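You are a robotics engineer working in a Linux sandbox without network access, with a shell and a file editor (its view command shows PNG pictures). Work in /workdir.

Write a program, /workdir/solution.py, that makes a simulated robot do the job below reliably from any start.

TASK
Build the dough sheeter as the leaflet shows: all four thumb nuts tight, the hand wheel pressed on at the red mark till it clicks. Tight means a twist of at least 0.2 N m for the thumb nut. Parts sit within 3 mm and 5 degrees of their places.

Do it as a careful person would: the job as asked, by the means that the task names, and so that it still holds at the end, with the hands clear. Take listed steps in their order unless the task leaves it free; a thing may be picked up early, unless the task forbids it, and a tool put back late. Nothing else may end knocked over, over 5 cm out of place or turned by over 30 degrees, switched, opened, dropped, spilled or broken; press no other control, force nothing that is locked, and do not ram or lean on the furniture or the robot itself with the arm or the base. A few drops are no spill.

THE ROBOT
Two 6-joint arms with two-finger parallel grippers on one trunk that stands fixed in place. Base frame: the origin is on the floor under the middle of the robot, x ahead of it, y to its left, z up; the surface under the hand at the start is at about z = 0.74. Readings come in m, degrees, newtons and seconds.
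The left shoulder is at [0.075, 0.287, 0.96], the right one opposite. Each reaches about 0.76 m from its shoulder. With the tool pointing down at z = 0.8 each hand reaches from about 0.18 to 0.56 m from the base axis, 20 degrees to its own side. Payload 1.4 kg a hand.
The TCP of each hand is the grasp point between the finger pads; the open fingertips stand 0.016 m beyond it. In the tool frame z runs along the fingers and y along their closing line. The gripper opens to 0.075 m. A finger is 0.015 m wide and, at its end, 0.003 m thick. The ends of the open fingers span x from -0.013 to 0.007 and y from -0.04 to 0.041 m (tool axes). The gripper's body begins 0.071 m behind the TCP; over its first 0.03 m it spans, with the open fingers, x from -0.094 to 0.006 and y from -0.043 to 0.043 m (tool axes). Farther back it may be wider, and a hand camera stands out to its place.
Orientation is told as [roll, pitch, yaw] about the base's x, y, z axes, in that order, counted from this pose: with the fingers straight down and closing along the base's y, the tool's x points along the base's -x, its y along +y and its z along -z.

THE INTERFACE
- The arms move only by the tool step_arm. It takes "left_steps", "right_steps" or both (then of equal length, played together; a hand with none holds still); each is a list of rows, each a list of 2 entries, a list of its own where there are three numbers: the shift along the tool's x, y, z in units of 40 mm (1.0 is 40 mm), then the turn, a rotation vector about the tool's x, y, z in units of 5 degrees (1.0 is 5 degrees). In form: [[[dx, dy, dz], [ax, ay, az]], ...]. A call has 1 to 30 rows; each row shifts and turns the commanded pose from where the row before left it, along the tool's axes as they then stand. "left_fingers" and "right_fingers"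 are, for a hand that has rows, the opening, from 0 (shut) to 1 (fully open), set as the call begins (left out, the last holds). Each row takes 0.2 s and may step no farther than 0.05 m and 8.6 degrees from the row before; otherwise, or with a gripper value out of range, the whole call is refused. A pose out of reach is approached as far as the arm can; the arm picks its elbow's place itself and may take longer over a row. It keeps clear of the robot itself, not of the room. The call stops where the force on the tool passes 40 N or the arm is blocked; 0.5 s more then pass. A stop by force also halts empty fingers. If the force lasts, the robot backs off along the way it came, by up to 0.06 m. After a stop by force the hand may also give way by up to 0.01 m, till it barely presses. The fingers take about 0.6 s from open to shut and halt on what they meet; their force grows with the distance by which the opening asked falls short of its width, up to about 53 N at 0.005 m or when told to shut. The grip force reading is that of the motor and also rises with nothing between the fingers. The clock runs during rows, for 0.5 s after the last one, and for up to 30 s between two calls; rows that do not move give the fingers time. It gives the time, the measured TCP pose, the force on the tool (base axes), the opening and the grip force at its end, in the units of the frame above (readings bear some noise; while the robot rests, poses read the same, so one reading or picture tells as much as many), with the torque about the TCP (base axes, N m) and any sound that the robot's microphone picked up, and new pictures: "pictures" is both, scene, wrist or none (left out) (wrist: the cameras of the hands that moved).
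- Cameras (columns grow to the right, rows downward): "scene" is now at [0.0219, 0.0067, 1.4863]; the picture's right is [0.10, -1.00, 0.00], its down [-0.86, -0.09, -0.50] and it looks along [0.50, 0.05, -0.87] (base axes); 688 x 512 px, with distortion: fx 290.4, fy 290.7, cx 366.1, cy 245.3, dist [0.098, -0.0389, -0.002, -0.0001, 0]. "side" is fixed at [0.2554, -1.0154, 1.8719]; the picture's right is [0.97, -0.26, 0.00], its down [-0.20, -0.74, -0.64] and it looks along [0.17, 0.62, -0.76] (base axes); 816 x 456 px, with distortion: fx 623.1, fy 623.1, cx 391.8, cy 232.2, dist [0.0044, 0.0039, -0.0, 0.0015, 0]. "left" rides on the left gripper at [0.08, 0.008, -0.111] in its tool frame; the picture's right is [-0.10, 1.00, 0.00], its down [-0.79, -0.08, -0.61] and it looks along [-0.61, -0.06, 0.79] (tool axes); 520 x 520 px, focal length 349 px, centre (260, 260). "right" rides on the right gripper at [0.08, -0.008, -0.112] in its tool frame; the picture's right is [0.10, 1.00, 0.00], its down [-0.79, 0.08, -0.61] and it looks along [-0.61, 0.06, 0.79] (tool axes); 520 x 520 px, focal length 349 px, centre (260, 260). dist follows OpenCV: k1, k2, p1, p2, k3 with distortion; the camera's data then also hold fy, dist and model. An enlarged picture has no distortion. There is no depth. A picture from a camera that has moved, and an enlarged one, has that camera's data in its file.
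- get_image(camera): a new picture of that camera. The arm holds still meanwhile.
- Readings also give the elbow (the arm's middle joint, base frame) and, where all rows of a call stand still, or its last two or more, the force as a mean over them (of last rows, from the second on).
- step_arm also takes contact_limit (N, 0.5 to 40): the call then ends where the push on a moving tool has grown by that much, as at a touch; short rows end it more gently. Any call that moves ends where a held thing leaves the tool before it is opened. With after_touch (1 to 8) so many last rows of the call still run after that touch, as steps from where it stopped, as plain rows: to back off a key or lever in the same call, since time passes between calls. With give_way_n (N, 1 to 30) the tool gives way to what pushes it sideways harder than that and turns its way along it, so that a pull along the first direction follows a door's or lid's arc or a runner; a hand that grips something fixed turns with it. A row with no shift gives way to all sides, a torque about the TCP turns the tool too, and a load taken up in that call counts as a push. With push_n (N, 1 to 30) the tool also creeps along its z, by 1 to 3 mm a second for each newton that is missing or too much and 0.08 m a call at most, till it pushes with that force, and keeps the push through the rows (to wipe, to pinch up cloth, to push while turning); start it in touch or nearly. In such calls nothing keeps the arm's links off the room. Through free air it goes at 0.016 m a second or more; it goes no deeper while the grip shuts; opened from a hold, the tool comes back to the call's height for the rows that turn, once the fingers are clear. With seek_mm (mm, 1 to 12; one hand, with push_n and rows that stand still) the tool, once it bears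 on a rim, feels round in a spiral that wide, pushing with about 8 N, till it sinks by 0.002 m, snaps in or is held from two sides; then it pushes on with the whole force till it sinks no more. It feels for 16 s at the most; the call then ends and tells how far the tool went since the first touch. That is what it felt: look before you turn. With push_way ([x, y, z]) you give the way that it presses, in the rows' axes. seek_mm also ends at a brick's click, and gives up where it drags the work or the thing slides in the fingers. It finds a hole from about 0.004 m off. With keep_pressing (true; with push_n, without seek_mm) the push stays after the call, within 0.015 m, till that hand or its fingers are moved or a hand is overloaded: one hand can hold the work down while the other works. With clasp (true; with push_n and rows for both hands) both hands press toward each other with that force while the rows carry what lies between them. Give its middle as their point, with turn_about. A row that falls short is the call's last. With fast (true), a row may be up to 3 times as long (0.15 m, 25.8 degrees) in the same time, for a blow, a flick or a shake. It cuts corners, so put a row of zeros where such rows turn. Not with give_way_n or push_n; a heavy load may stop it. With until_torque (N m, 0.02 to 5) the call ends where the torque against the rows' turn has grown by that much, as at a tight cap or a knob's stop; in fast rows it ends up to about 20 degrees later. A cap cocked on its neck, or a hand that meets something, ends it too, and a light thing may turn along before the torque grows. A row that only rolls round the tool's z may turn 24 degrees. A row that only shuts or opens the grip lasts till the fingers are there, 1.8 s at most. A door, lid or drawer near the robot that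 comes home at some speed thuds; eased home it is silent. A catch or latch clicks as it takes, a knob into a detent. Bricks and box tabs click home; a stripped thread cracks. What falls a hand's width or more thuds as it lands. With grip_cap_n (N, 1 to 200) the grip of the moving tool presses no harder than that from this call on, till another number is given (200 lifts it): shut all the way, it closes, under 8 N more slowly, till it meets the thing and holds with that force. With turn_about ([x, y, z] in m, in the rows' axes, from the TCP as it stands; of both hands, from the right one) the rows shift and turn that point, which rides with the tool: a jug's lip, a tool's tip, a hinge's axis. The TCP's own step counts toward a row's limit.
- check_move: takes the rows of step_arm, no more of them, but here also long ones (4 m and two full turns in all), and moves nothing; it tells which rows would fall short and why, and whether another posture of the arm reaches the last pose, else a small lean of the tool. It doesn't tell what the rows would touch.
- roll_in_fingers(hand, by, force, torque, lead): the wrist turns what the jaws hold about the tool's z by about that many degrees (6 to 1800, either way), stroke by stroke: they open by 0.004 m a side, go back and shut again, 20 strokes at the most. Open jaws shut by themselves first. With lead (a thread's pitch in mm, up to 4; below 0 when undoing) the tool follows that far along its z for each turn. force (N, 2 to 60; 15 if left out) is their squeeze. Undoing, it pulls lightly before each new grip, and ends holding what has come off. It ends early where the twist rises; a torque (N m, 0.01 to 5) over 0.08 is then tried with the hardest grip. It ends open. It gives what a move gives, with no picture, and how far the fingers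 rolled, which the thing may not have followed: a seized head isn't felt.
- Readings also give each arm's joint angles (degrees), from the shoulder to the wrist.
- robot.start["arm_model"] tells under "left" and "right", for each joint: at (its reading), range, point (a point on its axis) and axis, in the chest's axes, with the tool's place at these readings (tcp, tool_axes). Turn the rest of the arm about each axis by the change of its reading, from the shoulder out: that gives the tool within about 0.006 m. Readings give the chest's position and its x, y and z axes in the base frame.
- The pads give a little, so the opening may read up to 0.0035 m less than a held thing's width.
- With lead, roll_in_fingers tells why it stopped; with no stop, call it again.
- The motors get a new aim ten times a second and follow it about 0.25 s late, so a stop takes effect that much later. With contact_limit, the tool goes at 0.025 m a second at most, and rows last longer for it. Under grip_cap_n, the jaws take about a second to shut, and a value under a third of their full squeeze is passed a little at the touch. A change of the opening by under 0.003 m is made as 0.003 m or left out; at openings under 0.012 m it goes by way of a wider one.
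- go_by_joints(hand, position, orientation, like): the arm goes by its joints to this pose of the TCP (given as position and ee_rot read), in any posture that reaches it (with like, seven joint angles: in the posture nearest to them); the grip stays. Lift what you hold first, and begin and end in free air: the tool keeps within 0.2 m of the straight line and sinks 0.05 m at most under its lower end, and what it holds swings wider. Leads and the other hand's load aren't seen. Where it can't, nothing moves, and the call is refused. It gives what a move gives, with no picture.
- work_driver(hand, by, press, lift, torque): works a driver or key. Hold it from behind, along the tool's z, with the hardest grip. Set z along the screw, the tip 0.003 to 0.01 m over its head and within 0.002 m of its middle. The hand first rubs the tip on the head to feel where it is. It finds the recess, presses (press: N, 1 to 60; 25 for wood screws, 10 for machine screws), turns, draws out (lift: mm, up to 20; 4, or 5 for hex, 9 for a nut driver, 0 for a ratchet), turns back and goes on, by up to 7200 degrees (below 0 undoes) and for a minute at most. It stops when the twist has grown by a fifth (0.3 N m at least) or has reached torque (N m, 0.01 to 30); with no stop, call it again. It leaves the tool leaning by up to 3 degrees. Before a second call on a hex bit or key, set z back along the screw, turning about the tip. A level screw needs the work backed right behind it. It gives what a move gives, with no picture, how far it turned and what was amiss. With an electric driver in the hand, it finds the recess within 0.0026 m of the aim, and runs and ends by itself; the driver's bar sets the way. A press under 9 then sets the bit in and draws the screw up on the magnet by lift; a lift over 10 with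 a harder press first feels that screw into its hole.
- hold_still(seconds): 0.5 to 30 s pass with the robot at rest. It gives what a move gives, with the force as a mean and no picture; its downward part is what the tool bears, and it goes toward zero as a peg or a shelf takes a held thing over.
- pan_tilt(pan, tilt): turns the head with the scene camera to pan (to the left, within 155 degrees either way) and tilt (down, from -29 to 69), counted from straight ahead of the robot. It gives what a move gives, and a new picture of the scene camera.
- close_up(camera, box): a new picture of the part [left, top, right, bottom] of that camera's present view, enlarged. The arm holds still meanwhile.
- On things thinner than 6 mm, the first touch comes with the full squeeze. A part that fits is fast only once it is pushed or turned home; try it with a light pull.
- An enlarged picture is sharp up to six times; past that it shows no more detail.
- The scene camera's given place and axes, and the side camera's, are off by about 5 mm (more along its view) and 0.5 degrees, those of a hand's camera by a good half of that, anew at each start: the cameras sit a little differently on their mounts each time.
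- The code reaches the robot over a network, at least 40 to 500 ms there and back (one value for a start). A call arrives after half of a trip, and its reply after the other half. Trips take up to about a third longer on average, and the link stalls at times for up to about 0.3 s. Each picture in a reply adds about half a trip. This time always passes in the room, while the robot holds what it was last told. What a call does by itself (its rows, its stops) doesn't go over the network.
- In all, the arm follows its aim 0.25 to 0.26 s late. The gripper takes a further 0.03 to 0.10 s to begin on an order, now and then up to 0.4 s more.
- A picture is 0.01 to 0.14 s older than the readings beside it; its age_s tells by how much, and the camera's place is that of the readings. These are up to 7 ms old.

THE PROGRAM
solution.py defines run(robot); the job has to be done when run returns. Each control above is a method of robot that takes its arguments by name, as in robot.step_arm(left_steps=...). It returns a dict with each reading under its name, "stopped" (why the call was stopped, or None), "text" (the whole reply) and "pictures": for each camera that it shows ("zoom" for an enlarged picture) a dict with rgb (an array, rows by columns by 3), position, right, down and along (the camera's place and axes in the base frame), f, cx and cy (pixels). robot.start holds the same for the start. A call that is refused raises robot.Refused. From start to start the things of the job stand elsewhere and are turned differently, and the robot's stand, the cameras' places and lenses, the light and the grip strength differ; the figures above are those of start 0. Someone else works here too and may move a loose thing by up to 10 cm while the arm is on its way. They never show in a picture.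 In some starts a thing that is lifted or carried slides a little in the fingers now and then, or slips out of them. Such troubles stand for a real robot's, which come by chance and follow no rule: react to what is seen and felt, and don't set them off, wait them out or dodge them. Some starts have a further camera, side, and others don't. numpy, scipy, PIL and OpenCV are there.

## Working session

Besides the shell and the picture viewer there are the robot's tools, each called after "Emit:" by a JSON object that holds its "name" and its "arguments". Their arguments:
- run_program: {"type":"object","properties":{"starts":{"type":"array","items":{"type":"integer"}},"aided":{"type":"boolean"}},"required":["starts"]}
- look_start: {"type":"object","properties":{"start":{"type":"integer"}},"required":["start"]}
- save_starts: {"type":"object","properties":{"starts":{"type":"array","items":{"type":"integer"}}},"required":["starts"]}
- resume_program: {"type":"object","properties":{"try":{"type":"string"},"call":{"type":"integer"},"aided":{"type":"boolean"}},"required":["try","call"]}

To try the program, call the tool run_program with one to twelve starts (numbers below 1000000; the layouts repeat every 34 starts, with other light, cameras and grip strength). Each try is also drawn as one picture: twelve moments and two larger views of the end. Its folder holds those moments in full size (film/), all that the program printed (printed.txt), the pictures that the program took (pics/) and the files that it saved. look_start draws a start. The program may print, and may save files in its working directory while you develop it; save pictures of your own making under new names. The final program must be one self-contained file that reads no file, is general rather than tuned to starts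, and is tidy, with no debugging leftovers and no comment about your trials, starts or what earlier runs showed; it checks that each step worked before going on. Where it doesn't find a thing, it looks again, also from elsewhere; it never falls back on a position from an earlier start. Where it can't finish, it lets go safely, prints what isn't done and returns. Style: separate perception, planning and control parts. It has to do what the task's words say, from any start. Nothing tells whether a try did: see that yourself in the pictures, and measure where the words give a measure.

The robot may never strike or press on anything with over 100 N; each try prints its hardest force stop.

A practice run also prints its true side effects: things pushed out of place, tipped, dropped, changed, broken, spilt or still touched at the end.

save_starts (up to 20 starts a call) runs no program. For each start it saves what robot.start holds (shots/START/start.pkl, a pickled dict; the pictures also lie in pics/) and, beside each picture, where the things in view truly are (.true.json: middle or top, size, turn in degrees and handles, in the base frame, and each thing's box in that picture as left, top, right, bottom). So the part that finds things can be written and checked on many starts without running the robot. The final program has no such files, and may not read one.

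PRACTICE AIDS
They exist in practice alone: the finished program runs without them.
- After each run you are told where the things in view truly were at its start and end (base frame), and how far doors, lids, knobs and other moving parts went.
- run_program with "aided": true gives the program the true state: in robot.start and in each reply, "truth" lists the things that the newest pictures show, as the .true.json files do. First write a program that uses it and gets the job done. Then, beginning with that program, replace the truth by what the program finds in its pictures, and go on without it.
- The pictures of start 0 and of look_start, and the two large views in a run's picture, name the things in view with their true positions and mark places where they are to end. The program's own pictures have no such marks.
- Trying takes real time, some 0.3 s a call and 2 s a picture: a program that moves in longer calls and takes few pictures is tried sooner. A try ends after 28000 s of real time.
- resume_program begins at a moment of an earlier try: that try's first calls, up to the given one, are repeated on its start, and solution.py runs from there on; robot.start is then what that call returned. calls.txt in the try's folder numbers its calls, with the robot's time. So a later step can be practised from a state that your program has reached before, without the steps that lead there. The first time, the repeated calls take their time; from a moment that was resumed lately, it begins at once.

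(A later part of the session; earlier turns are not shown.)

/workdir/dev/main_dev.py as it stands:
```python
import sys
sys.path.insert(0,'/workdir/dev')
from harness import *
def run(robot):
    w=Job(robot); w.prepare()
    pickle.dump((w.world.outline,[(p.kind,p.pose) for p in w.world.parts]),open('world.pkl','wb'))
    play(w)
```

```bash
cd /workdir; cp -r src /tmp/src_v7; cp dev/main_dev.py solution.py; cat src/g_plan.py
```

```text
# ======================================================================================
# Planning: free space, grasps, and the way of a part to its seat
# ======================================================================================

class Terrain:
    """Height maps of what stands on the table, one for each of several margins."""

    CELL = 2 * MM
    CORNER, CELLS = np.array([-0.1, -0.9]), np.array([560, 930])
    MARGINS = np.array([0, 2, 4, 6, 10, 16]) * MM
    MARGIN_COSTS = np.array([4, 1.6, 0.7, 0.3, 0.1, 0])

    def __init__(self, parts):
        top = np.zeros(self.CELLS.prod(), np.float32)
        for part in parts:
            points = carry(part.pose, part.shape.skin)
            np.maximum.at(top, self.cells(points), points[:, 2].astype(np.float32))
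        top, maps = top.reshape(self.CELLS), []
        for k in range(int(round(self.MARGINS[-1] / self.CELL)) + 1):
            if np.isclose(self.MARGINS, k * self.CELL).any():
                maps.append(top.ravel() + np.float32(k * self.CELL))
            top = cv2.dilate(top, cv2.getStructuringElement(cv2.MORPH_CROSS if k % 2 else cv2.MORPH_RECT, (3, 3)))
        self.maps = np.array(maps)

    def cells(self, points):
        cell = np.clip(((points[..., :2] - self.CORNER) / self.CELL).astype(np.int32), 0, self.CELLS - 1)
        return cell[..., 0] * self.CELLS[1] + cell[..., 1]

    def lifts(self, points):
        """How far each set of points has to rise to keep each of the margins."""
        cells, heights = self.cells(points), points[..., 2].astype(np.float32)
        return np.stack([(top[cells] - heights).max(-1) for top in self.maps], -1)

    def hand_lifts(self, model, q, opening, load=None, sag=0.0):
        """The same for an arm at sets of joint angles, with its wrist lower by sag; only fingers and load may near the table."""
        chain, hand = model.chain(q), hand_points(model.hand, int(round(opening / MM)))
        local = hand if load is None else np.vstack([hand, load])
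        points = local @ chain.tool[:, :3, :3].transpose(0, 2, 1) + chain.tool[:, None, :3, 3]
        elbow, knuckle, centre = (chain.pivots[:, k] for k in (2, 3, 4))
        links = np.stack([centre, (centre + knuckle) / 2] + [knuckle + k * (elbow - knuckle) for k in np.linspace(0, 0.7, 6)], 1)
        links = (links[:, :, None] + (LINK_RADIUS - self.MARGINS[-1]) * BALL[BALL[:, 2] < 0] - sag * UP).reshape(len(q), -1, 3)
        under = np.maximum(self.maps[-1][self.cells(links)], TABLE_Z + self.MARGINS[-1])
        heights = points[:, :len(hand), 2] - TABLE_Z
        bulk = np.maximum((under - links[..., 2]).max(1), 2 * MM - heights[:, hand[:, 2] < -0.04].min(1))
        least = np.maximum(bulk[:, None] + self.MARGINS, -heights.min(1)[:, None])
        points[..., 2] -= sag * np.clip(local[:, 2] / WRIST_TO_TCP[2], 0, 1)
        return np.maximum(self.lifts(points), least)


def joint_path(waypoints, step):
    pieces = [np.linspace(a, b, max(1, int(np.ceil(np.abs(b - a).max() / step))), endpoint=False)
              for a, b in zip(waypoints, waypoints[1:])]
    return np.vstack(pieces + [waypoints[-1]])


def low_way(model, terrain, start, end, opening, load):
    """The joint angles along which a load gets nearest to end without rising, so that it cannot fall far."""
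    tool = model.chain(joint_path([start, end], 1.5 * DEG)).tool
    heights = (load @ tool[:, 2, :3].T + tool[:, 2, 3]).min(0)
    if heights[-1] < heights[0] + 0.02:
        return [start]
    tool[:, 2, 3] -= heights - heights[0]
    q, room = model.joints_for(tool)
    blocked = (terrain.hand_lifts(model, q, opening, load)[:, -2] > 0) | (room < 0.1) | (np.linspace(0, 1, len(q)) > 0.8)
    return [start, *q[1:max(np.argmax(blocked) - 2, 0)]]


def plan_route(model, terrain, start, end, opening, load=None):
    """Joint waypoints from start to end; the arm swings up about its shoulder as far as it takes to stay clear."""
    def raised(q, angle):
        return np.clip(q + angle * DEG * np.array([0, -1, 0, 1, 0, 0]), JOINT_LOW + 3 * DEG, JOINT_HIGH - 3 * DEG) if angle else q

    def margins(q):
        level = (terrain.hand_lifts(model, q, opening, load) <= 0).sum(1)
        return np.r_[-MM, Terrain.MARGINS][level]

    ends = np.array([start, end])
    at_ends, places = margins(ends), model.chain(ends).tool[:, :3, 3]
    best = np.inf, None
    for a, b in sorted(itertools.product((0, 3, 6, 10, 15, 22, 32), repeat=2), key=lambda pair: sum(pair) + max(pair)):
        waypoints = [start, raised(start, a), raised(end, b), end]
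        q = joint_path(waypoints, 1.5 * DEG)
        tool = model.chain(q).tool
        away = np.linalg.norm(tool[:, None, :3, 3] - places, axis=2)
        wanted = np.minimum((at_ends + np.maximum(away - 0.015, 0) * 0.15).min(1), 10 * MM)
        kept = margins(q)
        short = (wanted - 1.9 * MM - kept).max() if (kept >= 0)[away.min(1) > 0.01].all() else np.inf
        if load is not None:
            heights = (load @ tool[:, 2, :3].T + tool[:, 2, 3]).min(0) - TABLE_Z
            short = max(short, (np.minimum(min(heights[0], heights[-1]) - MM, 12 * MM) - heights).max())
        if short <= 0:
            return waypoints
        best = min(best, (short, waypoints), key=lambda result: result[0])
    return best[1]


# A grasp: the tool's pose in the part's frame, the width between the pads, a cost, and whether it is firm enough to mount by.
Grasp = collections.namedtuple('Grasp', 'pose width cost firm')
FINGER_GAP, RELEASE_GAP = 14 * MM, 7 * MM
TILTS, STEEP_TILTS = (-20, -10, 0, 10, 18, 25, 31, 36, 41), (-45, -30, -10, 10, 25, 36, 41, 45)
PAD = np.array([(x, 0, z) for z in range(-20, 17) for x in range(int(np.interp(z, (-20, 1, 16), (-34, -17, -4))), 9)]) * MM


def pinch(x, y, low, high, yaw, tilt):
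    """The tool's pose with its lowest point at height low, and the middle of the pads' part below high over x, y (mm)."""
    rot = tool_turned(yaw * DEG, tilt * DEG)
    pad = PAD @ rot.T
    lowest = pad[:, 2].min()
    middle = pad[pad[:, 2] - lowest <= (high - low) * MM].mean(0)
    return frame((x * MM - middle[0], y * MM - middle[1], low * MM - lowest), rot)


@functools.lru_cache(None)
def grasps_of(kind):
    found = []

    def add(places, low, high, width, yaws=(0, 180), tilts=TILTS, firm=True, lean=0):
        for (x, y, cost), yaw, tilt in itertools.product(places, yaws, tilts):
            pose = frame(rot=rot_x(lean * DEG)) @ pinch(x, y, low, high, yaw, tilt)
            hand = hand_points('left', round(min(width + FINGER_GAP / MM, FULL_OPENING / MM)))
            if SHAPES[kind].distance(carry(pose, hand[hand[:, 2] < 0])).min() > 3 * MM:
                found.append(Grasp(pose, width * MM, cost + 0.4 * (tilt / 30) ** 2 + 0.6 * (lean / 30) ** 2, firm))

    if kind == 'block':
        add([(-16, 0, 0), (16, 0, 0), (-27, 0, 0.8), (27, 0, 0.8)], 20, 36, 24)
        add([(-24, 0, 1.5), (24, 0, 1.5)], 25, 36, 32.2, (-90, 90), STEEP_TILTS, firm=False)
    elif kind in ('spacer', 'clamp'):
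        add([(0, 0, 0), (-13, 0, 0.6), (13, 0, 0.6)], *((1.3, 8) if kind == 'spacer' else (3.5, 16)), 24)
    elif kind == 'board':
        add([(0, 0, 0), (-12, 0, 0.4), (12, 0, 0.4)], 1.3, 8, 58)
        for end in (-81, 81):
            add([(end, 0, 1), (end, -14, 1.5), (end, 14, 1.5)], 9.3, 18, 7.8, (-90, 90), STEEP_TILTS, firm=False)
    elif kind == 'guard':
        add([(0, 0, 0), (-15, 0, 0.6), (15, 0, 0.6)], 8, 27, 15.8)
    elif kind in ('plain', 'drive'):
        for lean in (-20, -10, 0, 10, 20):
            add([(0, 0, 0), (-12, 0, 0.6), (12, 0, 0.6)], -9, 5, 40, tilts=(-15, 0, 12, 22, 30), lean=lean)
    elif kind == 'nut':
        add([(0, 0, 0)], 3.5, 14, 26.2, (0,))
    elif kind == 'wheel':
        add([(0, 0, 0)], 12.5, 25, 27, range(0, 360, 15), (-30, -20, -10, 0, 10, 20, 30, 38))
    return found


# Where the pads can bear on a part that lies askew: the closing axis, the width, and the middles' x, y and z (mm).
GRIP_SITES = {'block': [(1, 24, (-28, -17, 17, 28), (0,), (9, 18, 27)), (0, 32.2, (-24, 24), (-5, 0, 5), (30,)), (2, 36, (-17, 17), (-6, 6), (18,))],
              'spacer': [(1, 24, (-32, -15, 0, 15, 32), (0,), (1.5, 6.5)), (2, 8, (-35, -15, 0, 15, 35), (-6, 6), (4,))],
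              'clamp': [(1, 24, (-32, -15, 0, 15, 32), (0,), (5, 11)), (2, 16, (-35, -15, 0, 15, 35), (-6, 6), (8,))],
              'board': [(1, 58, (-40, 0, 40), (0,), (1.5, 6.5)), (0, 7.8, (-81, 81), (-20, 0, 20), (13.5,)), (2, 8, (0,), (-22, 22), (4,))],
              'guard': [(1, 15.8, (-25, 0, 25), (0,), (14, 21)), (2, 3.8, (-60, 0, 60), (-35, 35), (2,))],
              'nut': [(1, 26.2, (0,), (0,), (6, 9, 12))],
              'plain': [(1, 40, (-60, -30, 30, 60), (0,), (-3,))], 'drive': [(1, 40, (-60, -30, 30, 60), (0,), (-3,))], 'wheel': []}
PAD_MIDDLE = np.array([2, 0, 11]) * MM


@functools.lru_cache(None)
def all_round_grasps(kind):
    """Grasps from all sides, for turning a part over or freeing it."""
    found, shape = [], SHAPES[kind]
    for axis, width, *places in GRIP_SITES[kind]:
        hand = hand_points('left', round(min(width + FINGER_GAP / MM, FULL_OPENING / MM)))
        hand = hand[hand[:, 2] > -0.06]
        for place, sign, angle in itertools.product(itertools.product(*places), (-1, 1), range(0, 360, 6)):
            rot = turn_between(np.eye(3)[1], np.eye(3)[axis]) @ rot_y(angle * DEG) @ rot_z((sign - 1) * 90 * DEG)
            pose = frame(np.array(place) * MM, rot) @ frame(-PAD_MIDDLE)
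            if (shape.distance(carry(pose, hand)) - 1.5 * MM * (hand[:, 2] < 0)).min() > 1.5 * MM:
                found.append(Grasp(pose, width * MM, 1 + np.linalg.norm(np.array(place) * MM - shape.middle) / 0.06, False))
    return found


def way_out(poses):
    """The most upward direction in which open fingers at these poses slide off what lies between them."""
    return unit(UP - poses[..., 2:3, 1] * poses[..., :3, 1])


# A seat: the poses on the base that a part may end in, the way (base axes) to where it waits before it goes in,
# how far above the seat it may be let go, to slide down the studs, and by which angles it may lean then.
Seat = collections.namedtuple('Seat', 'name kind poses entry drop leans')
THREAD_LENGTH, THREAD_PITCH = 8 * MM, 1.25 * MM
ON_STUDS = ('block', 'spacer', 'clamp', 'guard')


def seat(name, kind, at, yaw, alike, entry, drop=0, leans=(0,)):
    pose = frame(np.array(at) * MM, rot_z(yaw * DEG))
    return Seat(name, kind, np.array([pose @ other for other in alike]), np.array(entry) * MM, drop * MM, np.array(leans))


def seated_pose(base, seat, part):
    """The pose of the seat that a part has, if it is in that seat."""
    pairs = itertools.product(base.pose @ seat.poses, part.pose @ ALIKE[part.kind])
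    return next((a for a, b in pairs if np.abs(a - b)[:3, 3].max() < 3.5 * MM and np.abs(a - b)[:3, :3].max() < 0.1), None)


def pose_below(base, seat, part):
    """The pose of the seat that a part can slide into, if it has jammed on the studs above it."""
    for pose in base.pose @ seat.poses if seat.kind in ON_STUDS else ():
        miss = part.pose - pose
        if np.abs(miss[:2, 3]).max() < 6 * MM and np.abs(miss[:3, :3]).max() < 0.25 and -3 * MM < miss[2, 3] < seat.entry[2] - 12 * MM:
            return pose
    return None


def leaflet_steps():
    """The seats in the leaflet's order; the red mark lies on the base's -y side."""
    either = spins(2, (0, 180))
    rolled = spins(0, range(-40, 41, 10))

    def on_studs(name, kind, height, drop):
        return [seat(f'{name} {where}', kind, (0, side * STUD_Y, height), 0, either, (0, 0, STUD_TOP + 9 - height), drop)
                for side, where in ((1, 'away from the red mark'), (-1, 'at the red mark'))]

    upright = [frame(rot=rot_x(90 * DEG)) @ spin for spin in spins(2, range(-90, 270, 15))]
    return [*on_studs('lower bearing block', 'block', 12, 40),
            seat('plain roller', 'plain', (0, 0, 40), -90, [a @ b for a in either for b in rolled], (0, 0, 106)),
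            *[seat(f'{where} dough board', 'board', (side * POST_X, 0, POST_TOP), 90, either, (0, 0, 24), 2, range(-15, 16, 3))
              for side, where in ((1, 'far'), (-1, 'near'))],
            *on_studs('gap spacer', 'spacer', 48, 32), *on_studs('upper bearing block', 'block', 56, 8),
            seat('drive roller', 'drive', (0, 0, 84), -90, rolled, (0, 0, 62)),
            *on_studs('clamp bar', 'clamp', 92, 14),
            seat('roller guard', 'guard', (0, 0, 108), 90, either, (0, 0, 30)),
            *[seat(f'thumb nut {k + 1}', 'nut', (a * STUD_X, b * STUD_Y, 120), 0, spins(2, range(0, 360, 15)), (0, 0, 18), 2)
              for k, (a, b) in enumerate(((1, 1), (-1, -1), (1, -1), (-1, 1)))],
            seat('hand wheel', 'wheel', (0, -130, 84), 0, upright, (0, -32, 0))]


# One leg of a part's way: a hand takes it by a grasp and brings it to goal, its seat or else a spot on the table.
Leg = collections.namedtuple('Leg', 'cost hand grasp lying goal drop final')
LIFT, ROOM, SAFE_INLAND = 35 * MM, 0.12, 0.13


class Planner:
    """Chooses hands and grasps for bringing one part to its seat, straight or by way of a free spot on the table."""

    def __init__(self, world, models, part, without=(), grasps=None):
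        self.world, self.models, self.part = world, models, part
        self.terrain = Terrain([other for other in world.standing(but=part) if other not in without])
        self.grasps = grasps or grasps_of(part.kind) + (all_round_grasps(part.kind) if part.state == 'loose' and part.askew else [])
        self.poses = np.array([grasp.pose for grasp in self.grasps])
        self.widths = np.array([grasp.width for grasp in self.grasps])
        self.costs = np.array([grasp.cost for grasp in self.grasps])

    def reach_costs(self, hand, poses, *shifts, least=ROOM, sway=0.0):
        """What it costs to reach the poses, also shifted; sway is the cost of an arm that is stretched all the way."""
        joints, rooms = zip(*(self.models[hand].joints_for(poses + frame(shift) - np.eye(4)) for shift in ((0, 0, 0),) + shifts))
        room = np.minimum(np.minimum.reduce(rooms), 1)
        costs = 2 * (1 - room) ** 3 + 0.25 * (1 / np.maximum(room, ROOM) - 1) + sway * unsteadiness(joints[0])
        return np.where(room > least, costs, np.inf)

    def crowd_costs(self, hand, poses, openings, drop=0.0, sag=0.0):
        """What it costs to have the hand so near to other things, and how far above the poses it had best stop."""
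        costs, drops = np.full(len(poses), np.inf), np.zeros(len(poses))
        q = self.models[hand].joints_for(poses)[0]
        openings = np.minimum(openings, FULL_OPENING)
        for opening in np.unique(openings):
            for rows in np.array_split(np.flatnonzero(openings == opening), len(poses) // 200 + 1):
                if len(rows):
                    lifts = np.maximum(self.terrain.hand_lifts(self.models[hand], q[rows], opening, sag=sag), 0)
                    each = np.where(lifts <= drop, Terrain.MARGIN_COSTS + lifts / 0.02, np.inf)
                    costs[rows], drops[rows] = each.min(1), lifts[np.arange(len(rows)), each.argmin(1)]
< truncated lines 262-321 >
...[kind][::max(len(ALIKE[kind]) // 4, 1)]
        poses = all_of(np.array([pose for _, pose in tipped]), alike)
        tools, hand = poses[:, None] @ self.poses, hand_points('left', 50)
        hand = hand[(np.abs(hand[:, 1]) < 26 * MM) & (hand[:, 1] > 20 * MM) | (hand[:, 0] > 0.06)]
        heights = tools[..., 2, :3].astype(np.float32) @ hand.T.astype(np.float32) + tools[..., 2, 3:].astype(np.float32)
        body = heights[..., hand[:, 2] < -0.04].min(-1)
        costs = np.where((heights.min(-1) > 0.3 * MM) & (body > 4 * MM) & (np.abs(tools[..., 2, 1]) < 0.1), 0.008 / np.maximum(body, MM), np.inf)
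        costs += 0.08 * np.repeat([tip for tip, _ in tipped], len(alike))[:, None]
        return costs.min(0), poses[costs.argmin(0)]

    def spot_costs(self, spots, usable, lays, count=10):
        """Rough costs of each spot with the best few grasps of each hand: (hand, grasp number, tool poses, costs)."""
        options = []
        for hand, costs in usable.items():
            costs = costs + lays[0]
            for g in np.argsort(costs)[:min(count, np.isfinite(costs).sum())]:
                poses = spots @ (lays[1][g] @ self.poses[g])
                options.append((hand, g, poses, self.reach_costs(hand, poses, LIFT * UP) + costs[g]))
        return options

    def refine(self, options, rows):
        """The best of the options at some of the spots, now with regard to the things around them."""
        costs = np.array([option[3][rows] for option in options])
        for row, (hand, g, poses, _) in zip(costs, options):
            open_ = np.isfinite(row)
            row[open_] += self.crowd_costs(hand, poses[rows][open_], np.full(open_.sum(), self.widths[g] + FINGER_GAP))[0]
        return costs.min(0), costs.argmin(0)

    def by_way_of_table(self, picks, onward, rot, shun=None):
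        """The leg that lays the part, on the face that rot gives, on the spot from which it goes on best."""
        spots, way = self.free_spots()
        way += 1.5 * np.linalg.norm(spots[:, :2, 3] - self.part.at[:2], axis=1)
        if shun is not None:
            away = np.linalg.norm(spots[:, None, :2, 3] - shun[:, :2], axis=2).min(1) > 0.11 + self.part.shape.high[0]
            spots, way = spots[away], way[away]
        lays = self.lays(rot, (0,) if not self.part.askew else (0, -11, 11) if rot[2, 2] < 1 else (0, -11, 11, -22, 22))
        first = self.spot_costs(spots, {hand: pick[0] for hand, pick in picks.items()}, lays)
        second = self.spot_costs(spots, onward, self.lays(rot))
        if not first or not second:
            return None
        rough = np.min([option[3] for option in first], 0) + np.min([option[3] for option in second], 0)
        order = np.argsort(rough + way)[:np.isfinite(rough).sum()]
        rows = np.r_[order[:40], thinned(order[40:], 120)].astype(int)
        if not len(rows):
            return None
        (there, choice), (further, _) = self.refine(first, rows), self.refine(second, rows)
        costs = there + further + way[rows]
        best = np.argmin(costs)
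        hand, g = first[choice[best]][:2]
        return Leg(costs[best] + 2, hand, self.grasps[g], picks[hand][1][g], spots[rows[best]] @ lays[1][g], 0, False)

    def resting_place(self, hand):
        """A pose on a free spot in which a hand can lay the part down by the planner's only grasp, or None."""
        held = {hand: (np.zeros(1), [self.part.pose])}
        legs = (self.by_way_of_table(held, {hand: np.zeros(1)}, rot) for _, rot in FACES[self.part.kind])
        return next((leg.goal for leg in legs if leg), None)

    def easing_leg(self, goal):
        """The leg for a part that is on the studs above goal already; it is let go where it is taken."""
        legs = []
        for hand in SIDE:
            costs, lying = self.picks(hand, self.part.pose)
            g = np.argmin(costs)
            legs.append(Leg(costs[g], hand, self.grasps[g], lying[g], goal, max(self.part.at[2] - goal[2, 3], 0), True))
        return cheapest(legs)

    def next_leg(self, seat, shun=None):
        """The first leg of the best way to the seat, or None where no hand can take the part.

        With shun, the leg only takes the part well away from these points.
        """
        picks = {hand: self.picks(hand, self.part.pose) for hand in SIDE}
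        mounts = {hand: self.mounts(hand, seat) for hand in SIDE}
        legs = []
        for hand in SIDE if shun is None else ():
            (take, lying), (put, goals, drops) = picks[hand], mounts[hand]
            g = np.argmin(take + put)
            legs.append(Leg(take[g] + put[g], hand, self.grasps[g], lying[g], goals[g], drops[g], True))
        onward = {hand: mount[0] + self.costs for hand, mount in mounts.items()}
        least = min(costs.min() for costs in onward.values()) + min(pick[0].min() for pick in picks.values())
        if cheapest(legs) is None or cheapest(legs).cost > least + 2.5 and self.part.kind not in ('plain', 'drive'):
            legs.append(self.by_way_of_table(picks, onward, np.eye(3), shun))
        faces, turns = FACES[self.part.kind], nearest_rest(self.part.kind, self.part.pose)[0]
        for count in range(1, turns + 1):
            if cheapest(legs) is None:
                nearer = np.min([self.lays(rot, (0, -11, 11))[0] for less, rot in faces if less < count], 0) + self.costs
                legs += [self.by_way_of_table(picks, dict.fromkeys(SIDE, nearer), rot, shun) for same, rot in faces if same == count]
        return cheapest(legs)


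def cheapest(plans, limit=np.inf):
    return min((plan for plan in plans if plan and plan.cost < limit), key=lambda plan: plan.cost, default=None)


Glance = collections.namedtuple('Glance', 'cost hand joints')


def plan_glance(world, arms, point, height, eyes):
    """A posture, with the fingers above height, from which a hand's camera sees a point from another side than the eyes."""
    terrain, glances = Terrain(world.standing()), []
    rots = np.array([tool_turned(yaw * DEG, tilt * DEG) for yaw in range(0, 360, 20) for tilt in (-20, 0, 20, 40)])
    poses = np.vstack([frames(point - rots @ (0, 0, 1) * (height + more - point[2]) / -rots[:, 2:, 2], rots) for more in (0, 0.04, 0.08)])
    for hand, arm in arms.items():
        q, room = arm.model.joints_for(poses)
        rows = np.flatnonzero(room > 0.3)
        for k in rows[terrain.hand_lifts(arm.model, q[rows], FULL_OPENING)[:, -1] <= 0] if len(rows) else ():
            eye, ball = (poses[k] @ arm.eye.mount)[:3, 3], point + 15 * MM * BALL[::4] * (1, 1, 0.3)
            hidden = np.any([part.shape.hides(carry(inverse(part.pose), eye), carry(inverse(part.pose), ball)) for part in world.standing()], 0)
            alike = max(unit(eye - point) @ unit(other - point) for other in eyes)
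            cost = 4 * hidden.mean() + 8 * max(alike - 0.75, 0) + 8 * np.linalg.norm(eye - point) + 1 - min(room[k], 1) + 0.7 * (not arm.calibrated)
            glances.append(Glance(cost, hand, q[k]))
    return cheapest(glances)


# A stroke for screwing: the hand, the tool's pose on the nut at its start, and the angle by which it then turns clockwise.
Stroke = collections.namedtuple('Stroke', 'cost hand start angle')
NUT_OPENING, NUT_PINCH = 36 * MM, 24.4 * MM


def plan_stroke(planner, top, preferred):
    """The longest easy stroke with which a hand can turn the planner's nut down its stud, from the point top."""
    step, strokes = 10, []
    yaws = spins(2, range(0, -360, -step))
    for hand, grasp in itertools.product(SIDE, planner.grasps):
        poses = frame(top - THREAD_LENGTH * UP) @ yaws @ grasp.pose
        costs = planner.reach_costs(hand, poses, (THREAD_LENGTH + 0.015) * UP)
        rows = np.flatnonzero(np.isfinite(costs))
        costs[rows] += planner.crowd_costs(hand, poses[rows], np.full(len(rows), NUT_OPENING))[0]
        costs = np.tile(costs, 2)
        for first, count in itertools.product(rows, range(4, 21, 2)):
            cost = costs[first:first + count + 1].max() + grasp.cost + 150 / (count * step) + 0.3 * (hand != preferred)
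            strokes.append(Stroke(cost, hand, yaws[first] @ grasp.pose, count * step * DEG))
    return cheapest(strokes)


# A pull: the shut fingers are set down behind an edge of a part or on its top, with the tool at start, pressed down
# with a force and drawn along way; the part is then expected at goal.
Pull = collections.namedtuple('Pull', 'cost hand start press way goal')
PULL_STEP, PULL_STEPS = 10 * MM, 10
HOOK_PRESS, TOP_PRESS, SAG_PER_NEWTON = 3, 8, 4.5 * MM
SMALL_PARTS = ('block', 'spacer', 'clamp', 'nut', 'wheel')


def catches_on(planner, hand):
    """The ways in which the shut fingers can catch the planner's part: cost, tool pose, press, direction, point caught."""
    part, own = planner.part, Terrain([planner.part])
    skin = carry(part.pose, part.shape.sparse_skin)
    low, high = skin[:, :2].min(0) - 0.025, skin[:, :2].max(0) + 0.025
    tips = np.array([(x, y, TABLE_Z) for x in np.arange(low[0], high[0], 4 * MM) for y in np.arange(low[1], high[1], 4 * MM)])
    tips = thinned(tips[own.maps[-1][own.cells(tips)] > TABLE_Z], 1000)
    tops = own.maps[0][own.cells(tips[:, None] + 6 * MM * BALL)]
    fingers = hand_points(hand, 0)[hand_points(hand, 0)[:, 2] > -0.03]
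    outward = np.arctan2(*(part.at - arm_root(hand))[1::-1])
    for out, roll in itertools.product((15, 35, 44, 50, 54), (-95, 95)):
        rot = rot_z(outward) @ rot_y(-out * DEG) @ rot_z(roll * DEG) @ TOOL_DOWN
        points = fingers @ rot.T
        tip = points[points[:, 2] < points[:, 2].min() + 1.5 * MM].mean(0)
        points = tips[:, None] + points - tip
        rest = np.maximum(np.maximum(own.lifts(points), planner.terrain.lifts(points))[:, 1] - Terrain.MARGINS[1], 0)
        points[..., 2] += rest[:, None]
        poses = frames(tips - tip + rest[:, None] * UP, rot)
        costs = 0.3 * planner.reach_costs(hand, poses, least=0)
        on_top = (np.abs(tops - TABLE_Z - rest[:, None]).max(1) < MM) & (out <= 50)
        for turn in range(-180, 180, 30) if out < 20 else range(-45, 46, 15):
            way, across = rot_z(outward + np.pi + turn * DEG)[:, :2].T
            moved = [points + 0.01 * way + side * across for side in (0, -5 * MM, 5 * MM)]
            bites = [own.maps[0][own.cells(p)] - p[..., 2] for p in moved]
            hooked = np.min([bite.max(1) for bite in bites], 0) > 3.5 * MM
            for k in np.flatnonzero(np.isfinite(costs) & hooked):
                yield costs[k] + 0.2 * abs(np.sin(turn * DEG)), poses[k], HOOK_PRESS, way, moved[0][k][bites[0][k] > MM].mean(0)
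            for k in np.flatnonzero(np.isfinite(costs) & on_top & ~hooked & (turn == 0)):
                yield costs[k] + 1.5, poses[k], TOP_PRESS, way, tips[k]


def trailing(part, ways, catches):
    """The poses that a part takes step by step when it is drawn along the table by each of these points."""
    skin = carry(part.pose, part.shape.sparse_skin)
    centre = skin.mean(0)
    spread = np.linalg.norm((skin - centre)[:, :2], axis=1).mean() ** 2
    places, yaws, poses = np.tile(centre, (len(ways), 1)), np.zeros(len(ways)), []
    for _ in range(PULL_STEPS):
        levers = np.cross(UP, np.einsum('nij,nj->ni', turns_about(2, yaws), catches - centre))
        offside = (levers * ways).sum(1)
        turns = PULL_STEP * (offside - np.clip(offside, -3 * MM, 3 * MM)) / (spread + (levers ** 2).sum(1))
        places, yaws = places + PULL_STEP * ways - turns[:, None] * levers, yaws + turns
        poses.append(frames(places, turns_about(2, yaws)) @ shifted(part.pose, -centre))
    return np.stack(poses, 1)


def plan_pull(planner):
    """The pull that best brings the planner's part to where a hand can take it."""
    part, terrain, pulls = planner.part, planner.terrain, []
    skin = thinned(part.shape.sparse_skin, 120)

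    def crowding(poses):
        points = skin @ np.swapaxes(poses[..., :3, :3], -1, -2) + poses[..., None, :3, 3]
        return (terrain.lifts(points) > 0).mean(-1)

    for hand in SIDE:
        catches = thinned(np.array(list(catches_on(planner, hand)), object), 400)
        if not len(catches):
            continue
        ease, starts, presses, ways, points = (np.array(list(column)) for column in catches.T)
        goals = trailing(part, ways, points)
        turned = np.abs(np.arctan2(*np.moveaxis((goals @ inverse(part.pose))[..., 1::-1, 0], -1, 0)))
        crowd = crowding(goals)
        blocked = np.logical_or.accumulate((crowd > max(crowding(part.pose), 0.5)) | (turned > 50 * DEG), 1)
        k, n = np.nonzero(~blocked & (np.arange(PULL_STEPS) > 0))
        room = np.max([model.joints_for(goals[k, n, None] @ thinned(planner.poses, 40))[1].max(1) for model in planner.models.values()], 0)
        costs = ease[k] - np.minimum(room, 1.2) + 1.5 * crowd[k, n] + 0.06 * n + 0.5 * turned[k, n]
        order = np.argsort(costs)
        for best in np.r_[order[:25], thinned(order[25:len(order) // 2], 45)].astype(int):
            way = ways[k[best]] * PULL_STEP * (n[best] + 1)
            path = np.array([shifted(starts[k[best]], share * way + 3 * MM * UP) for share in np.linspace(0, 1, 5)])
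            cost = planner.reach_costs(hand, path[-1:], least=0)[0]
            if np.isfinite(cost):
                cost = costs[best] + 0.5 * planner.crowd_costs(hand, path, np.zeros(len(path)), sag=SAG_PER_NEWTON * presses[k[best]])[0].max()
            if np.isfinite(cost):
                cost += 0.4 * min(7, *(planner.picks(other, goals[k[best], n[best]])[0].min() for other in SIDE))
            pulls.append(Pull(cost, hand, starts[k[best]], int(presses[k[best]]), way, goals[k[best], n[best]]))
    return cheapest(pulls)


def plan_clearing(world, models, part, seat, cost):
    """A loose part that keeps another one from its seat, and a leg that takes it away; cost is that of pulling the other."""
    loose = [other for other in world.standing(but=part) if other.state == 'loose' and other.kind in SMALL_PARTS]
    loose.sort(key=lambda other: np.linalg.norm(other.at - part.at))
    for without in [[other] for other in loose[:3]] + [loose] * bool(loose):
        planner = Planner(world, models, part, without)
        leg = planner.next_leg(seat)
        if leg:
            lane = np.array([part.at, leg.goal[:3, 3]][:2 - leg.final])
        elif cheapest([plan_pull(planner)], cost - 2):
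            lane = np.linspace(part.at, min(map(arm_root, SIDE), key=lambda root: np.linalg.norm(root - part.at)), 12)[:6]
        else:
            continue
        distances = [np.linalg.norm((lane - other.at)[:, :2], axis=1).min() for other in without]
        other = without[np.argmin(distances)]
        if min(distances) < 0.11 + other.shape.high[0]:
            move = Planner(world, models, other).next_leg(next(seat for seat in leaflet_steps() if seat.kind == other.kind), lane)
            if move:
                return other, move
    return None
```

```bash
cd /workdir; cat src/h_control.py src/i_job.py
```

```text
# ======================================================================================
# Control: moving an arm to true poses
# ======================================================================================

class Setback(Exception):
    """A step did not go as planned."""


TROUBLES = (Setback, ValueError, LookupError, ArithmeticError, cv2.error)


class Link:
    """The robot's controls, with its latest readings."""

    def __init__(self, robot):
        self.robot, self.reading, self.heard = robot, robot.start, ''

    def call(self, control, **arguments):
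        try:
            reply = getattr(self.robot, control)(**arguments)
        except self.robot.Refused as refusal:
            raise Setback(f'{control} was refused: {refusal}')
        if 'left_position' in reply:
            self.reading = reply
        self.heard += str(reply.get('heard') or '')
        return reply


def rows_through(poses):
    steps = [inverse(a) @ b for a, b in zip(poses, poses[1:])]
    return [[(step[:3, 3] / 0.04).tolist(), (vector_of(step[:3, :3]) / (5 * DEG)).tolist()] for step in steps]


STILL = [[0.0, 0.0, 0.0], [0.0, 0.0, 0.0]]


class Arm:
    def __init__(self, link, hand):
        self.link, self.hand = link, hand
        self.model = ArmModel(hand)
        self.eye = HandEye(hand, self.model, link.reading)
        self.part, self.grip, self.leg, self.calibrated = None, None, None, False

    def reads(self, name):
        return self.link.reading[f'{self.hand}_{name}']

    @property
    def joints(self):
        return read_joints(self.hand, self.link.reading)

    @property
    def pose(self):
        return self.model.true_pose(self.joints, read_pose(self.hand, self.link.reading))

    @property
    def opening(self):
        return self.reads('gripper_width')

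    def step(self, rows, opening=None, **options):
        """Plays the rows; tells why they were stopped, if they were."""
        if opening is not None:
            options[self.hand + '_fingers'] = float(np.clip(opening / FULL_OPENING, 0, 1))
        for k in range(0, len(rows), 30):
            before = self.joints
            stopped = self.link.call('step_arm', **{self.hand + '_steps': rows[k:k + 30]}, **options)['stopped']
            self.model.travel(self.joints - before)
            if self.part and abs(self.opening - self.leg.grasp.width) > 5.5 * MM:
                self.part.state, self.part.pose, self.part = 'lost', self.pose @ self.grip, None
                raise Setback('the part slipped out of the fingers')
            if stopped:
                return stopped
        return None

    def follow(self, q, pace, **options):
        """Goes along finely spaced joint angles, starting and stopping gently; pace is the share of the top speed."""
        poses = arm_chain(self.hand, q).tool
        shifts, turns = np.transpose(list(map(gap_between, poses, poses[1:])))
        bends = np.abs(np.diff(q[:, 2])) * np.sqrt(unsteadiness(q[1:]))
        lengths = np.r_[0, np.cumsum(np.maximum.reduce([shifts / 0.04, turns / (7 * DEG), bends / (3 * DEG)]) + 1e-6)]
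        count = int(np.ceil(lengths[-1] / pace))
        if count > 1:
            count += 2
        speeds = np.minimum(np.minimum(np.arange(count), np.arange(count)[::-1]) + 1, 3)
        marks = np.cumsum(speeds) / speeds.sum() * lengths[-1]
        q = np.column_stack([np.interp(marks, lengths, column) for column in q.T])
        rows = rows_through([read_pose(self.hand, self.link.reading), *arm_chain(self.hand, q).tool])
        return self.step(rows + [STILL] * int(9 * np.sqrt(unsteadiness(q[-1]))), **options)

    def swing(self, waypoints, pace=0.9, **options):
        return self.follow(joint_path(waypoints, 2 * DEG), pace, **options)

    def glide(self, pose, pace=0.3, **options):
        """Takes the tool straight to a true pose."""
        start = self.pose
        twist = twist_between(start, pose)
        q, room = self.model.joints_for(np.array([nudged(start, k * twist) for k in np.linspace(0, 1, 9)]))
        if room[-1] < -0.1:
            raise Setback('a pose is out of reach')
        return self.follow(q, pace, **options)

    def settle(self, pose, within=0.8 * MM, tries=3):
        """Glides to a pose and works off what the soft joints leave over."""
        for _ in range(tries):
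            if is_near(self.pose, pose, within):
                return
            if self.glide(pose):
                raise Setback('the hand met something')

    def set_opening(self, opening, **options):
        return self.step([STILL], opening, **options)

    def nudge(self, shifts, press=None):
        """Shifts the commanded pose row by row, whatever holds the tool back; with press, bears down meanwhile."""
        axes = self.pose[:3, :3]
        options = {'push_n': press, 'push_way': (-UP @ axes).tolist()} if press else {}
        return self.step([[(shift @ axes / 0.04).tolist(), STILL[1]] for shift in shifts], **options)

    def twirl(self, poses, opening):
        """Opens or shuts the fingers, then shifts the commanded pose briskly as from one of the true poses to the next."""
        read = arm_chain(self.hand, self.model.joints_for(poses)[0]).tool
        return self.step([STILL] + rows_through(read), opening, fast=True)

    def turn_about(self, point, angle):
        """Turns the commanded pose a little about the upright through a point, and waits for the readings to settle."""
        turn = frame(point, rot_z(angle)) @ frame(-point)
        return self.step(rows_through([self.pose, turn @ self.pose]) + [STILL] * 2)


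# ======================================================================================
# Control: the moves that all steps have in common
# ======================================================================================

HEAD_PAN, HEAD_TILT = 8, 56
GRIP_SHARE, BASE_SHARE = 0.4, 0.33
LONG_PARTS = ('plain', 'drive', 'board', 'guard')
HIDING_PLACES = [(0.14, 0, 0), (0, 0.14, 0), (0, -0.16, 0), (-0.14, 0, 0)]
SURVEY_SPOTS = list(itertools.product((0.35, 0.62), (0.58, 0.28, -0.04, -0.36)))


def parking_joints(hand):
    return np.array([87 * SIDE[hand], -7, 106, 80, 0, 0]) * DEG


class Workshop:
    """The arms and what is known of the table, with the moves that all steps have in common."""

    def __init__(self, robot):
        self.link = Link(robot)
        self.arms = {hand: Arm(self.link, hand) for hand in SIDE}
        self.models = {hand: arm.model for hand, arm in self.arms.items()}
        self.head, self.world, self.busy = HeadEye(), World(None), None

    def planner(self, part):
        return Planner(self.world, self.models, part)

    def travel(self, arm, joints, opening=None):
        load = carry(arm.grip, arm.part.shape.sparse_skin) if arm.part else None
        terrain = Terrain(self.world.standing())
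        sunk = terrain.hand_lifts(arm.model, arm.joints[None], arm.opening, load)[0, 2]
        if sunk > 0:
            self.lift(arm, sunk + np.array([15, 8, 2]) * MM)
        *low, start = low_way(arm.model, terrain, arm.joints, joints, arm.opening, load) if arm.part else [arm.joints]
        route = plan_route(arm.model, terrain, start, joints, max(arm.opening, opening or 0), load)
        if route is None:
            raise Setback('there is no clear way for the arm')
        stopped = arm.swing(low + route, 0.6 if arm.part else 0.9, opening=opening)
        if stopped:
            raise Setback(stopped)

    def is_parked(self, arm):
        return np.abs(arm.joints - parking_joints(arm.hand)).max() < 10 * DEG

    def park(self, arm):
        if not self.is_parked(arm):
            self.travel(arm, parking_joints(arm.hand))

    def clear_view(self):
        """Takes the arms from where they start to the sides, high over a table that has not been seen yet."""
        for arm in self.arms.values():
            raised = np.minimum(arm.joints + np.array([0, -12, 0, 12, 0, 0]) * DEG, JOINT_HIGH - 3 * DEG)
            arm.swing([arm.joints, raised, parking_joints(arm.hand)])

    def head_view(self, point, half):
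        picture = self.link.call('close_up', camera='scene', box=self.head.box(point, half))['pictures']['zoom']
        return self.head.view(picture, [(hand, arm.model.chain(arm.joints), arm.opening) for hand, arm in self.arms.items()])

    def survey(self, seat=None):
        """Looks over the whole table with the head and brings the world up to date; seat is the one that is being filled."""
        for arm in self.arms.values():
            self.park(arm)
        if self.head.whole is None:
            self.head.whole = View(self.link.call('pan_tilt', pan=HEAD_PAN, tilt=HEAD_TILT)['pictures']['scene'])
        survey = Survey([self.head_view((x, y, TABLE_Z), 0.3) for x, y in SURVEY_SPOTS], self.world.outline)
        motion = take_stock(self.world, survey)
        self.head.correct(motion)
        for view in survey.views:
            view.pose = inverse(motion) @ view.pose
        for part in sorted(self.world.lost(), key=lambda part: not (seat and part.kind == seat.kind)):
            self.hunt(part, survey, seat if seat and part.kind == seat.kind else None)

    def glance(self, point, height, eyes):
        """A survey of the surroundings of a point through a hand's camera, or None where no hand gets there."""
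        glance = plan_glance(self.world, self.arms, point, height, eyes)
        if glance is None:
            return None
        arm = self.use(glance.hand)
        self.travel(arm, glance.joints, FULL_OPENING)
        return Survey([self.look(arm)], self.world.outline)

    def hunt(self, part, survey, seat):
        """Looks for a lost part in the head's survey and from other places, till two of them agree on how it lies."""
        base, last = self.world.base, carry(part.pose, part.shape.middle)
        hints = [part.pose]
        if seat:
            hints += [shifted(base.pose @ seat.poses[0], share * base.pose[:3, :3] @ seat.entry) for share in np.linspace(0, 1, 12)]
        hunt = Hunt(part.kind, last, [other.body for other in self.world.standing()], hints)
        hunt.look_through(survey)
        spots = [last] * 2 + list(carry(base.pose, HIDING_PLACES))
        height = max(base.at[2] + 0.11, last[2] - 0.01) + 0.06 * (part.kind in LONG_PARTS)
        for spot in spots:
            for point in ([hunt.middle(hunt.lead().pose)] if hunt.lead() else []) + [np.r_[spot[:2], TABLE_Z + 0.02]]:
                seen = self.glance(point, max(height, point[2] + 0.07), [other.eye for other in hunt.surveys])
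                if seen:
                    hunt.look_through(seen)
                    break
            if hunt.found():
                break
        if hunt.lead():
            part.come_to_rest(hunt.lead().pose)
        if seat and seated_pose(base, seat, part) is not None:
            part.pose, part.state = seated_pose(base, seat, part), 'mounted'

    def picture(self, arm):
        reply = self.link.call('get_image', camera=arm.hand)
        return dict(self.link.reading, pictures=reply['pictures'])

    def look(self, arm, focus=None, reading=None, slip=SMALL_SLIP, twice=False, touching=False):
        """Takes a picture with a hand's camera, and if asked with the head's too, and learns from it.

        A held part that is touching the assembly is only sought near its last place in the fingers.
        The view that it gives tells how well each part was borne out.
        """
        view = arm.eye.view(reading or self.picture(arm))
        arm.eye.hide_hand(view)
        standing = self.world.standing()

        def held():
            return [(arm.part.shape, view.pose @ inverse(arm.eye.mount) @ arm.grip)] if arm.part else []

        def weigh(views):
            near = [part.body for part in self.world.assembly()]
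            view.shares[arm.part], grip = arm.eye.weigh_grip(views, arm.part, arm.grip, near, slip, not touching)
            if view.shares[arm.part] > GRIP_SHARE:
                arm.grip = grip

        if arm.part:
            weigh([view])
        view.located = arm.eye.locate(view, standing, held(), focus)
        if focus and view.shares.get(focus, 0) < 0.7:
            look_around(view, focus, [part.body for part in self.world.standing(but=focus) if part.kind != 'cradle'])
        if arm.part and twice:
            second = self.head_view(held()[0][1][:3, 3], 0.21)
            if place_camera(second, standing, held(), HeadEye.DOUBT):
                weigh([view, second])
        view.base_share = view.share([part.body for part in self.world.assembly()], held(), 2.5)
        return view

    def calibrate(self, arm):
        """Looks at the table from several postures, to learn the errors of the arm and of its camera's mount."""
        side, readings = SIDE[arm.hand], []
        for x, y, z, yaw, tilt in ((0.40, 0.30, 0.96, -10, 8), (0.44, 0.16, 0.96, -70, 15), (0.46, 0.36, 0.94, 55, 20)):
            pose = frame((x, side * y + 0.08 * (side < 0), z), tool_turned(side * yaw * DEG, tilt * DEG))
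            self.travel(arm, arm.model.joints_for(pose)[0], FULL_OPENING)
            readings.append(self.picture(arm))
        arm.eye.calibrate(readings)
        for reading in readings:
            arm.model.travel(np.ones(6))
            self.look(arm, reading=reading)
        arm.calibrated = True

    def use(self, hand):
        """The arm of that side, ready for work, with the other one out of its way."""
        for other in self.arms.values():
            if other.hand != hand:
                self.park(other)
        if not self.arms[hand].calibrated:
            self.calibrate(self.arms[hand])
        self.busy = hand
        return self.arms[hand]

    def hover(self, arm, pose, heights, opening=None):
        """Brings the tool over a pose, at the first of the heights that the arm reaches with some room."""
        q, room = arm.model.joints_for(np.array([shifted(pose, height * UP) for height in heights]))
        self.travel(arm, q[np.argmax(np.minimum(room, 0.3))], opening)

    def lift(self, arm, heights=(0.05, 0.035, 0.025, 0.015), pace=0.3):
        """Raises the tool by the first of the heights that the arm reaches; at full stretch it also draws it in."""
        inward = unit((arm_root(arm.hand) - arm.pose[:3, 3]) * (1, 1, 0))
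        poses = np.array([shifted(arm.pose, height * UP + pull * inward) for pull in (0, 4 * MM, 10 * MM, 25 * MM) for height in heights])
        target = poses[np.argmax(np.minimum(arm.model.joints_for(poses)[1], 0.05))]
        for _ in range(4):
            stopped = arm.glide(target, pace)
            if stopped:
                raise Setback(stopped)
            if arm.pose[2, 3] > target[2, 3] - 8 * MM:
                return

    def come_upon(self, arm, part, place, opening):
        """Brings the tool down to a place in the part's frame, by sight; gives False where the part is not as planned."""
        planned = part.pose
        way = way_out(planned @ place) if opening else UP
        self.hover(arm, shifted(planned @ place, 0.025 * way), (0.045, 0.025, 0.01), opening)
        for height in (0.025, 0.012, 0) if way[2] < 0.99 else (0.016, 0):
            if self.look(arm, part).shares.get(part, 0) < FOUND_SHARE:
                part.state = 'lost'
                raise Setback('the part is not where it was')
            shift, turn = gap_between(planned, part.pose)
            if shift > 6 * MM or turn > 6 * DEG:
                return False
            arm.glide(shifted(part.pose @ place, height * way), 0.3 if height else 0.2)
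        arm.settle(part.pose @ place, 0.7 * MM, 2)
        return True

    def take(self, arm, part, leg):
        """Grips the part as planned; gives False where it has to be planned anew."""
        grasp = inverse(part.pose) @ leg.lying @ leg.grasp.pose
        if not self.come_upon(arm, part, grasp, min(leg.grasp.width + FINGER_GAP, FULL_OPENING)):
            return False
        if gap_between(arm.pose, part.pose @ grasp)[0] > 4 * MM:
            raise Setback('the hand does not get to the part')
        arm.set_opening(0)
        if not -4.5 * MM < arm.opening - leg.grasp.width < 2 * MM:
            raise Setback('the grip closed on something else')
        lying = part.pose @ grasp @ inverse(leg.grasp.pose)
        arm.part, arm.leg, arm.grip, part.state = part, leg._replace(lying=lying), inverse(arm.pose) @ lying, 'held'
        arm.grip[1, 3] = inverse(leg.grasp.pose)[1, 3]
        return True

    def pick_up(self, arm):
        self.lift(arm)
        arm.model.loosen(1.5)
        if self.look(arm, slip=FRESH_SLIP).shares[arm.part] < GRIP_SHARE:
            raise Setback('the part does not sit right in the hand')

    def let_go(self, arm, pose, state, gap=RELEASE_GAP):
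        part, arm.part = arm.part, None
        part.pose, part.state = pose, state
        arm.set_opening(arm.opening + gap + 1.5 * MM)
        arm.model.loosen(1.5)

    def align(self, arm, pose, within=0.6 * MM, tries=4):
        """Brings the held part to a pose, by sight."""
        for k in range(tries):
            view = self.look(arm, slip=FRESH_SLIP if k == 0 else SMALL_SLIP, twice=arm.part.kind in LONG_PARTS)
            if view.base_share < BASE_SHARE:
                arm.model.loosen(5)
                view = self.look(arm, slip=FRESH_SLIP)
            if view.base_share < BASE_SHARE:
                raise Setback('the base is not where it was')
            if view.shares[arm.part] < GRIP_SHARE:
                raise Setback('the part does not sit right in the hand')
            shift, turn = gap_between(arm.pose @ arm.grip, pose)
            if shift < 1.3 * within and turn < within / 0.06:
                return
            arm.settle(pose @ inverse(arm.grip), within)

    def put_down(self, arm, spot):
        self.hover(arm, spot @ inverse(arm.grip), (LIFT, 0.025))
        self.look(arm, slip=FRESH_SLIP)
        arm.glide(shifted(spot, 6 * MM * UP) @ inverse(arm.grip), contact_limit=20)
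        self.look(arm)
        arm.glide(spot @ inverse(arm.grip), 0.1, contact_limit=15)
        part, pose = arm.part, arm.pose @ arm.grip
        on_table = carry(spot, part.shape.skin)[:, 2].min() < TABLE_Z + 1.5 * MM
        self.let_go(arm, nearest_rest(part.kind, pose)[2] if on_table else nudged(spot, twist_between(spot, pose) * (1, 1, 0, 0, 0, 1)),
                    'loose', FINGER_GAP)
        self.lift(arm)

    def lay_aside(self, arm):
        """Lays the held part back where it lay, else on a free spot, else on whatever is under the hand."""
        part = arm.part
        free = Planner(self.world, self.models, part, grasps=[arm.leg.grasp]).resting_place(arm.hand)
        for spot in [arm.leg.lying] * (not part.askew) + [free] * (free is not None):
            try:
                self.lift(arm)
                return self.put_down(arm, spot)
            except Setback:
                if arm.part is None:
                    raise
        height = carry(arm.pose @ arm.grip, part.shape.sparse_skin)[:, 2].min() - TABLE_Z
        try:
            arm.glide(shifted(arm.pose, -height * UP), 0.15, contact_limit=10)
        finally:
            if arm.part:
                self.let_go(arm, arm.pose @ arm.grip, 'lost', FINGER_GAP)
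        self.lift(arm)

    def drag(self, part, pull):
        """Draws a part over the table with the shut fingers."""
        arm, planned = self.use(pull.hand), part.pose
        if not self.come_upon(arm, part, inverse(part.pose) @ shifted(pull.start, 2 * MM * UP), 0):
            return
        steps = [1.3 * MM] * 12 + [4 * MM] * int(round(np.linalg.norm(pull.way) / (4 * MM)) - 3)
        stopped = arm.nudge(np.zeros((8, 3)), pull.press) or arm.nudge(np.outer(steps, unit(pull.way)), pull.press)
        part.pose = part.pose @ inverse(planned) @ pull.goal
        self.lift(arm)
        arm.model.loosen(3)
        if stopped or part.askew or self.look(arm, part).shares.get(part, 0) < FOUND_SHARE:
            part.state = 'lost'
            self.survey()
```

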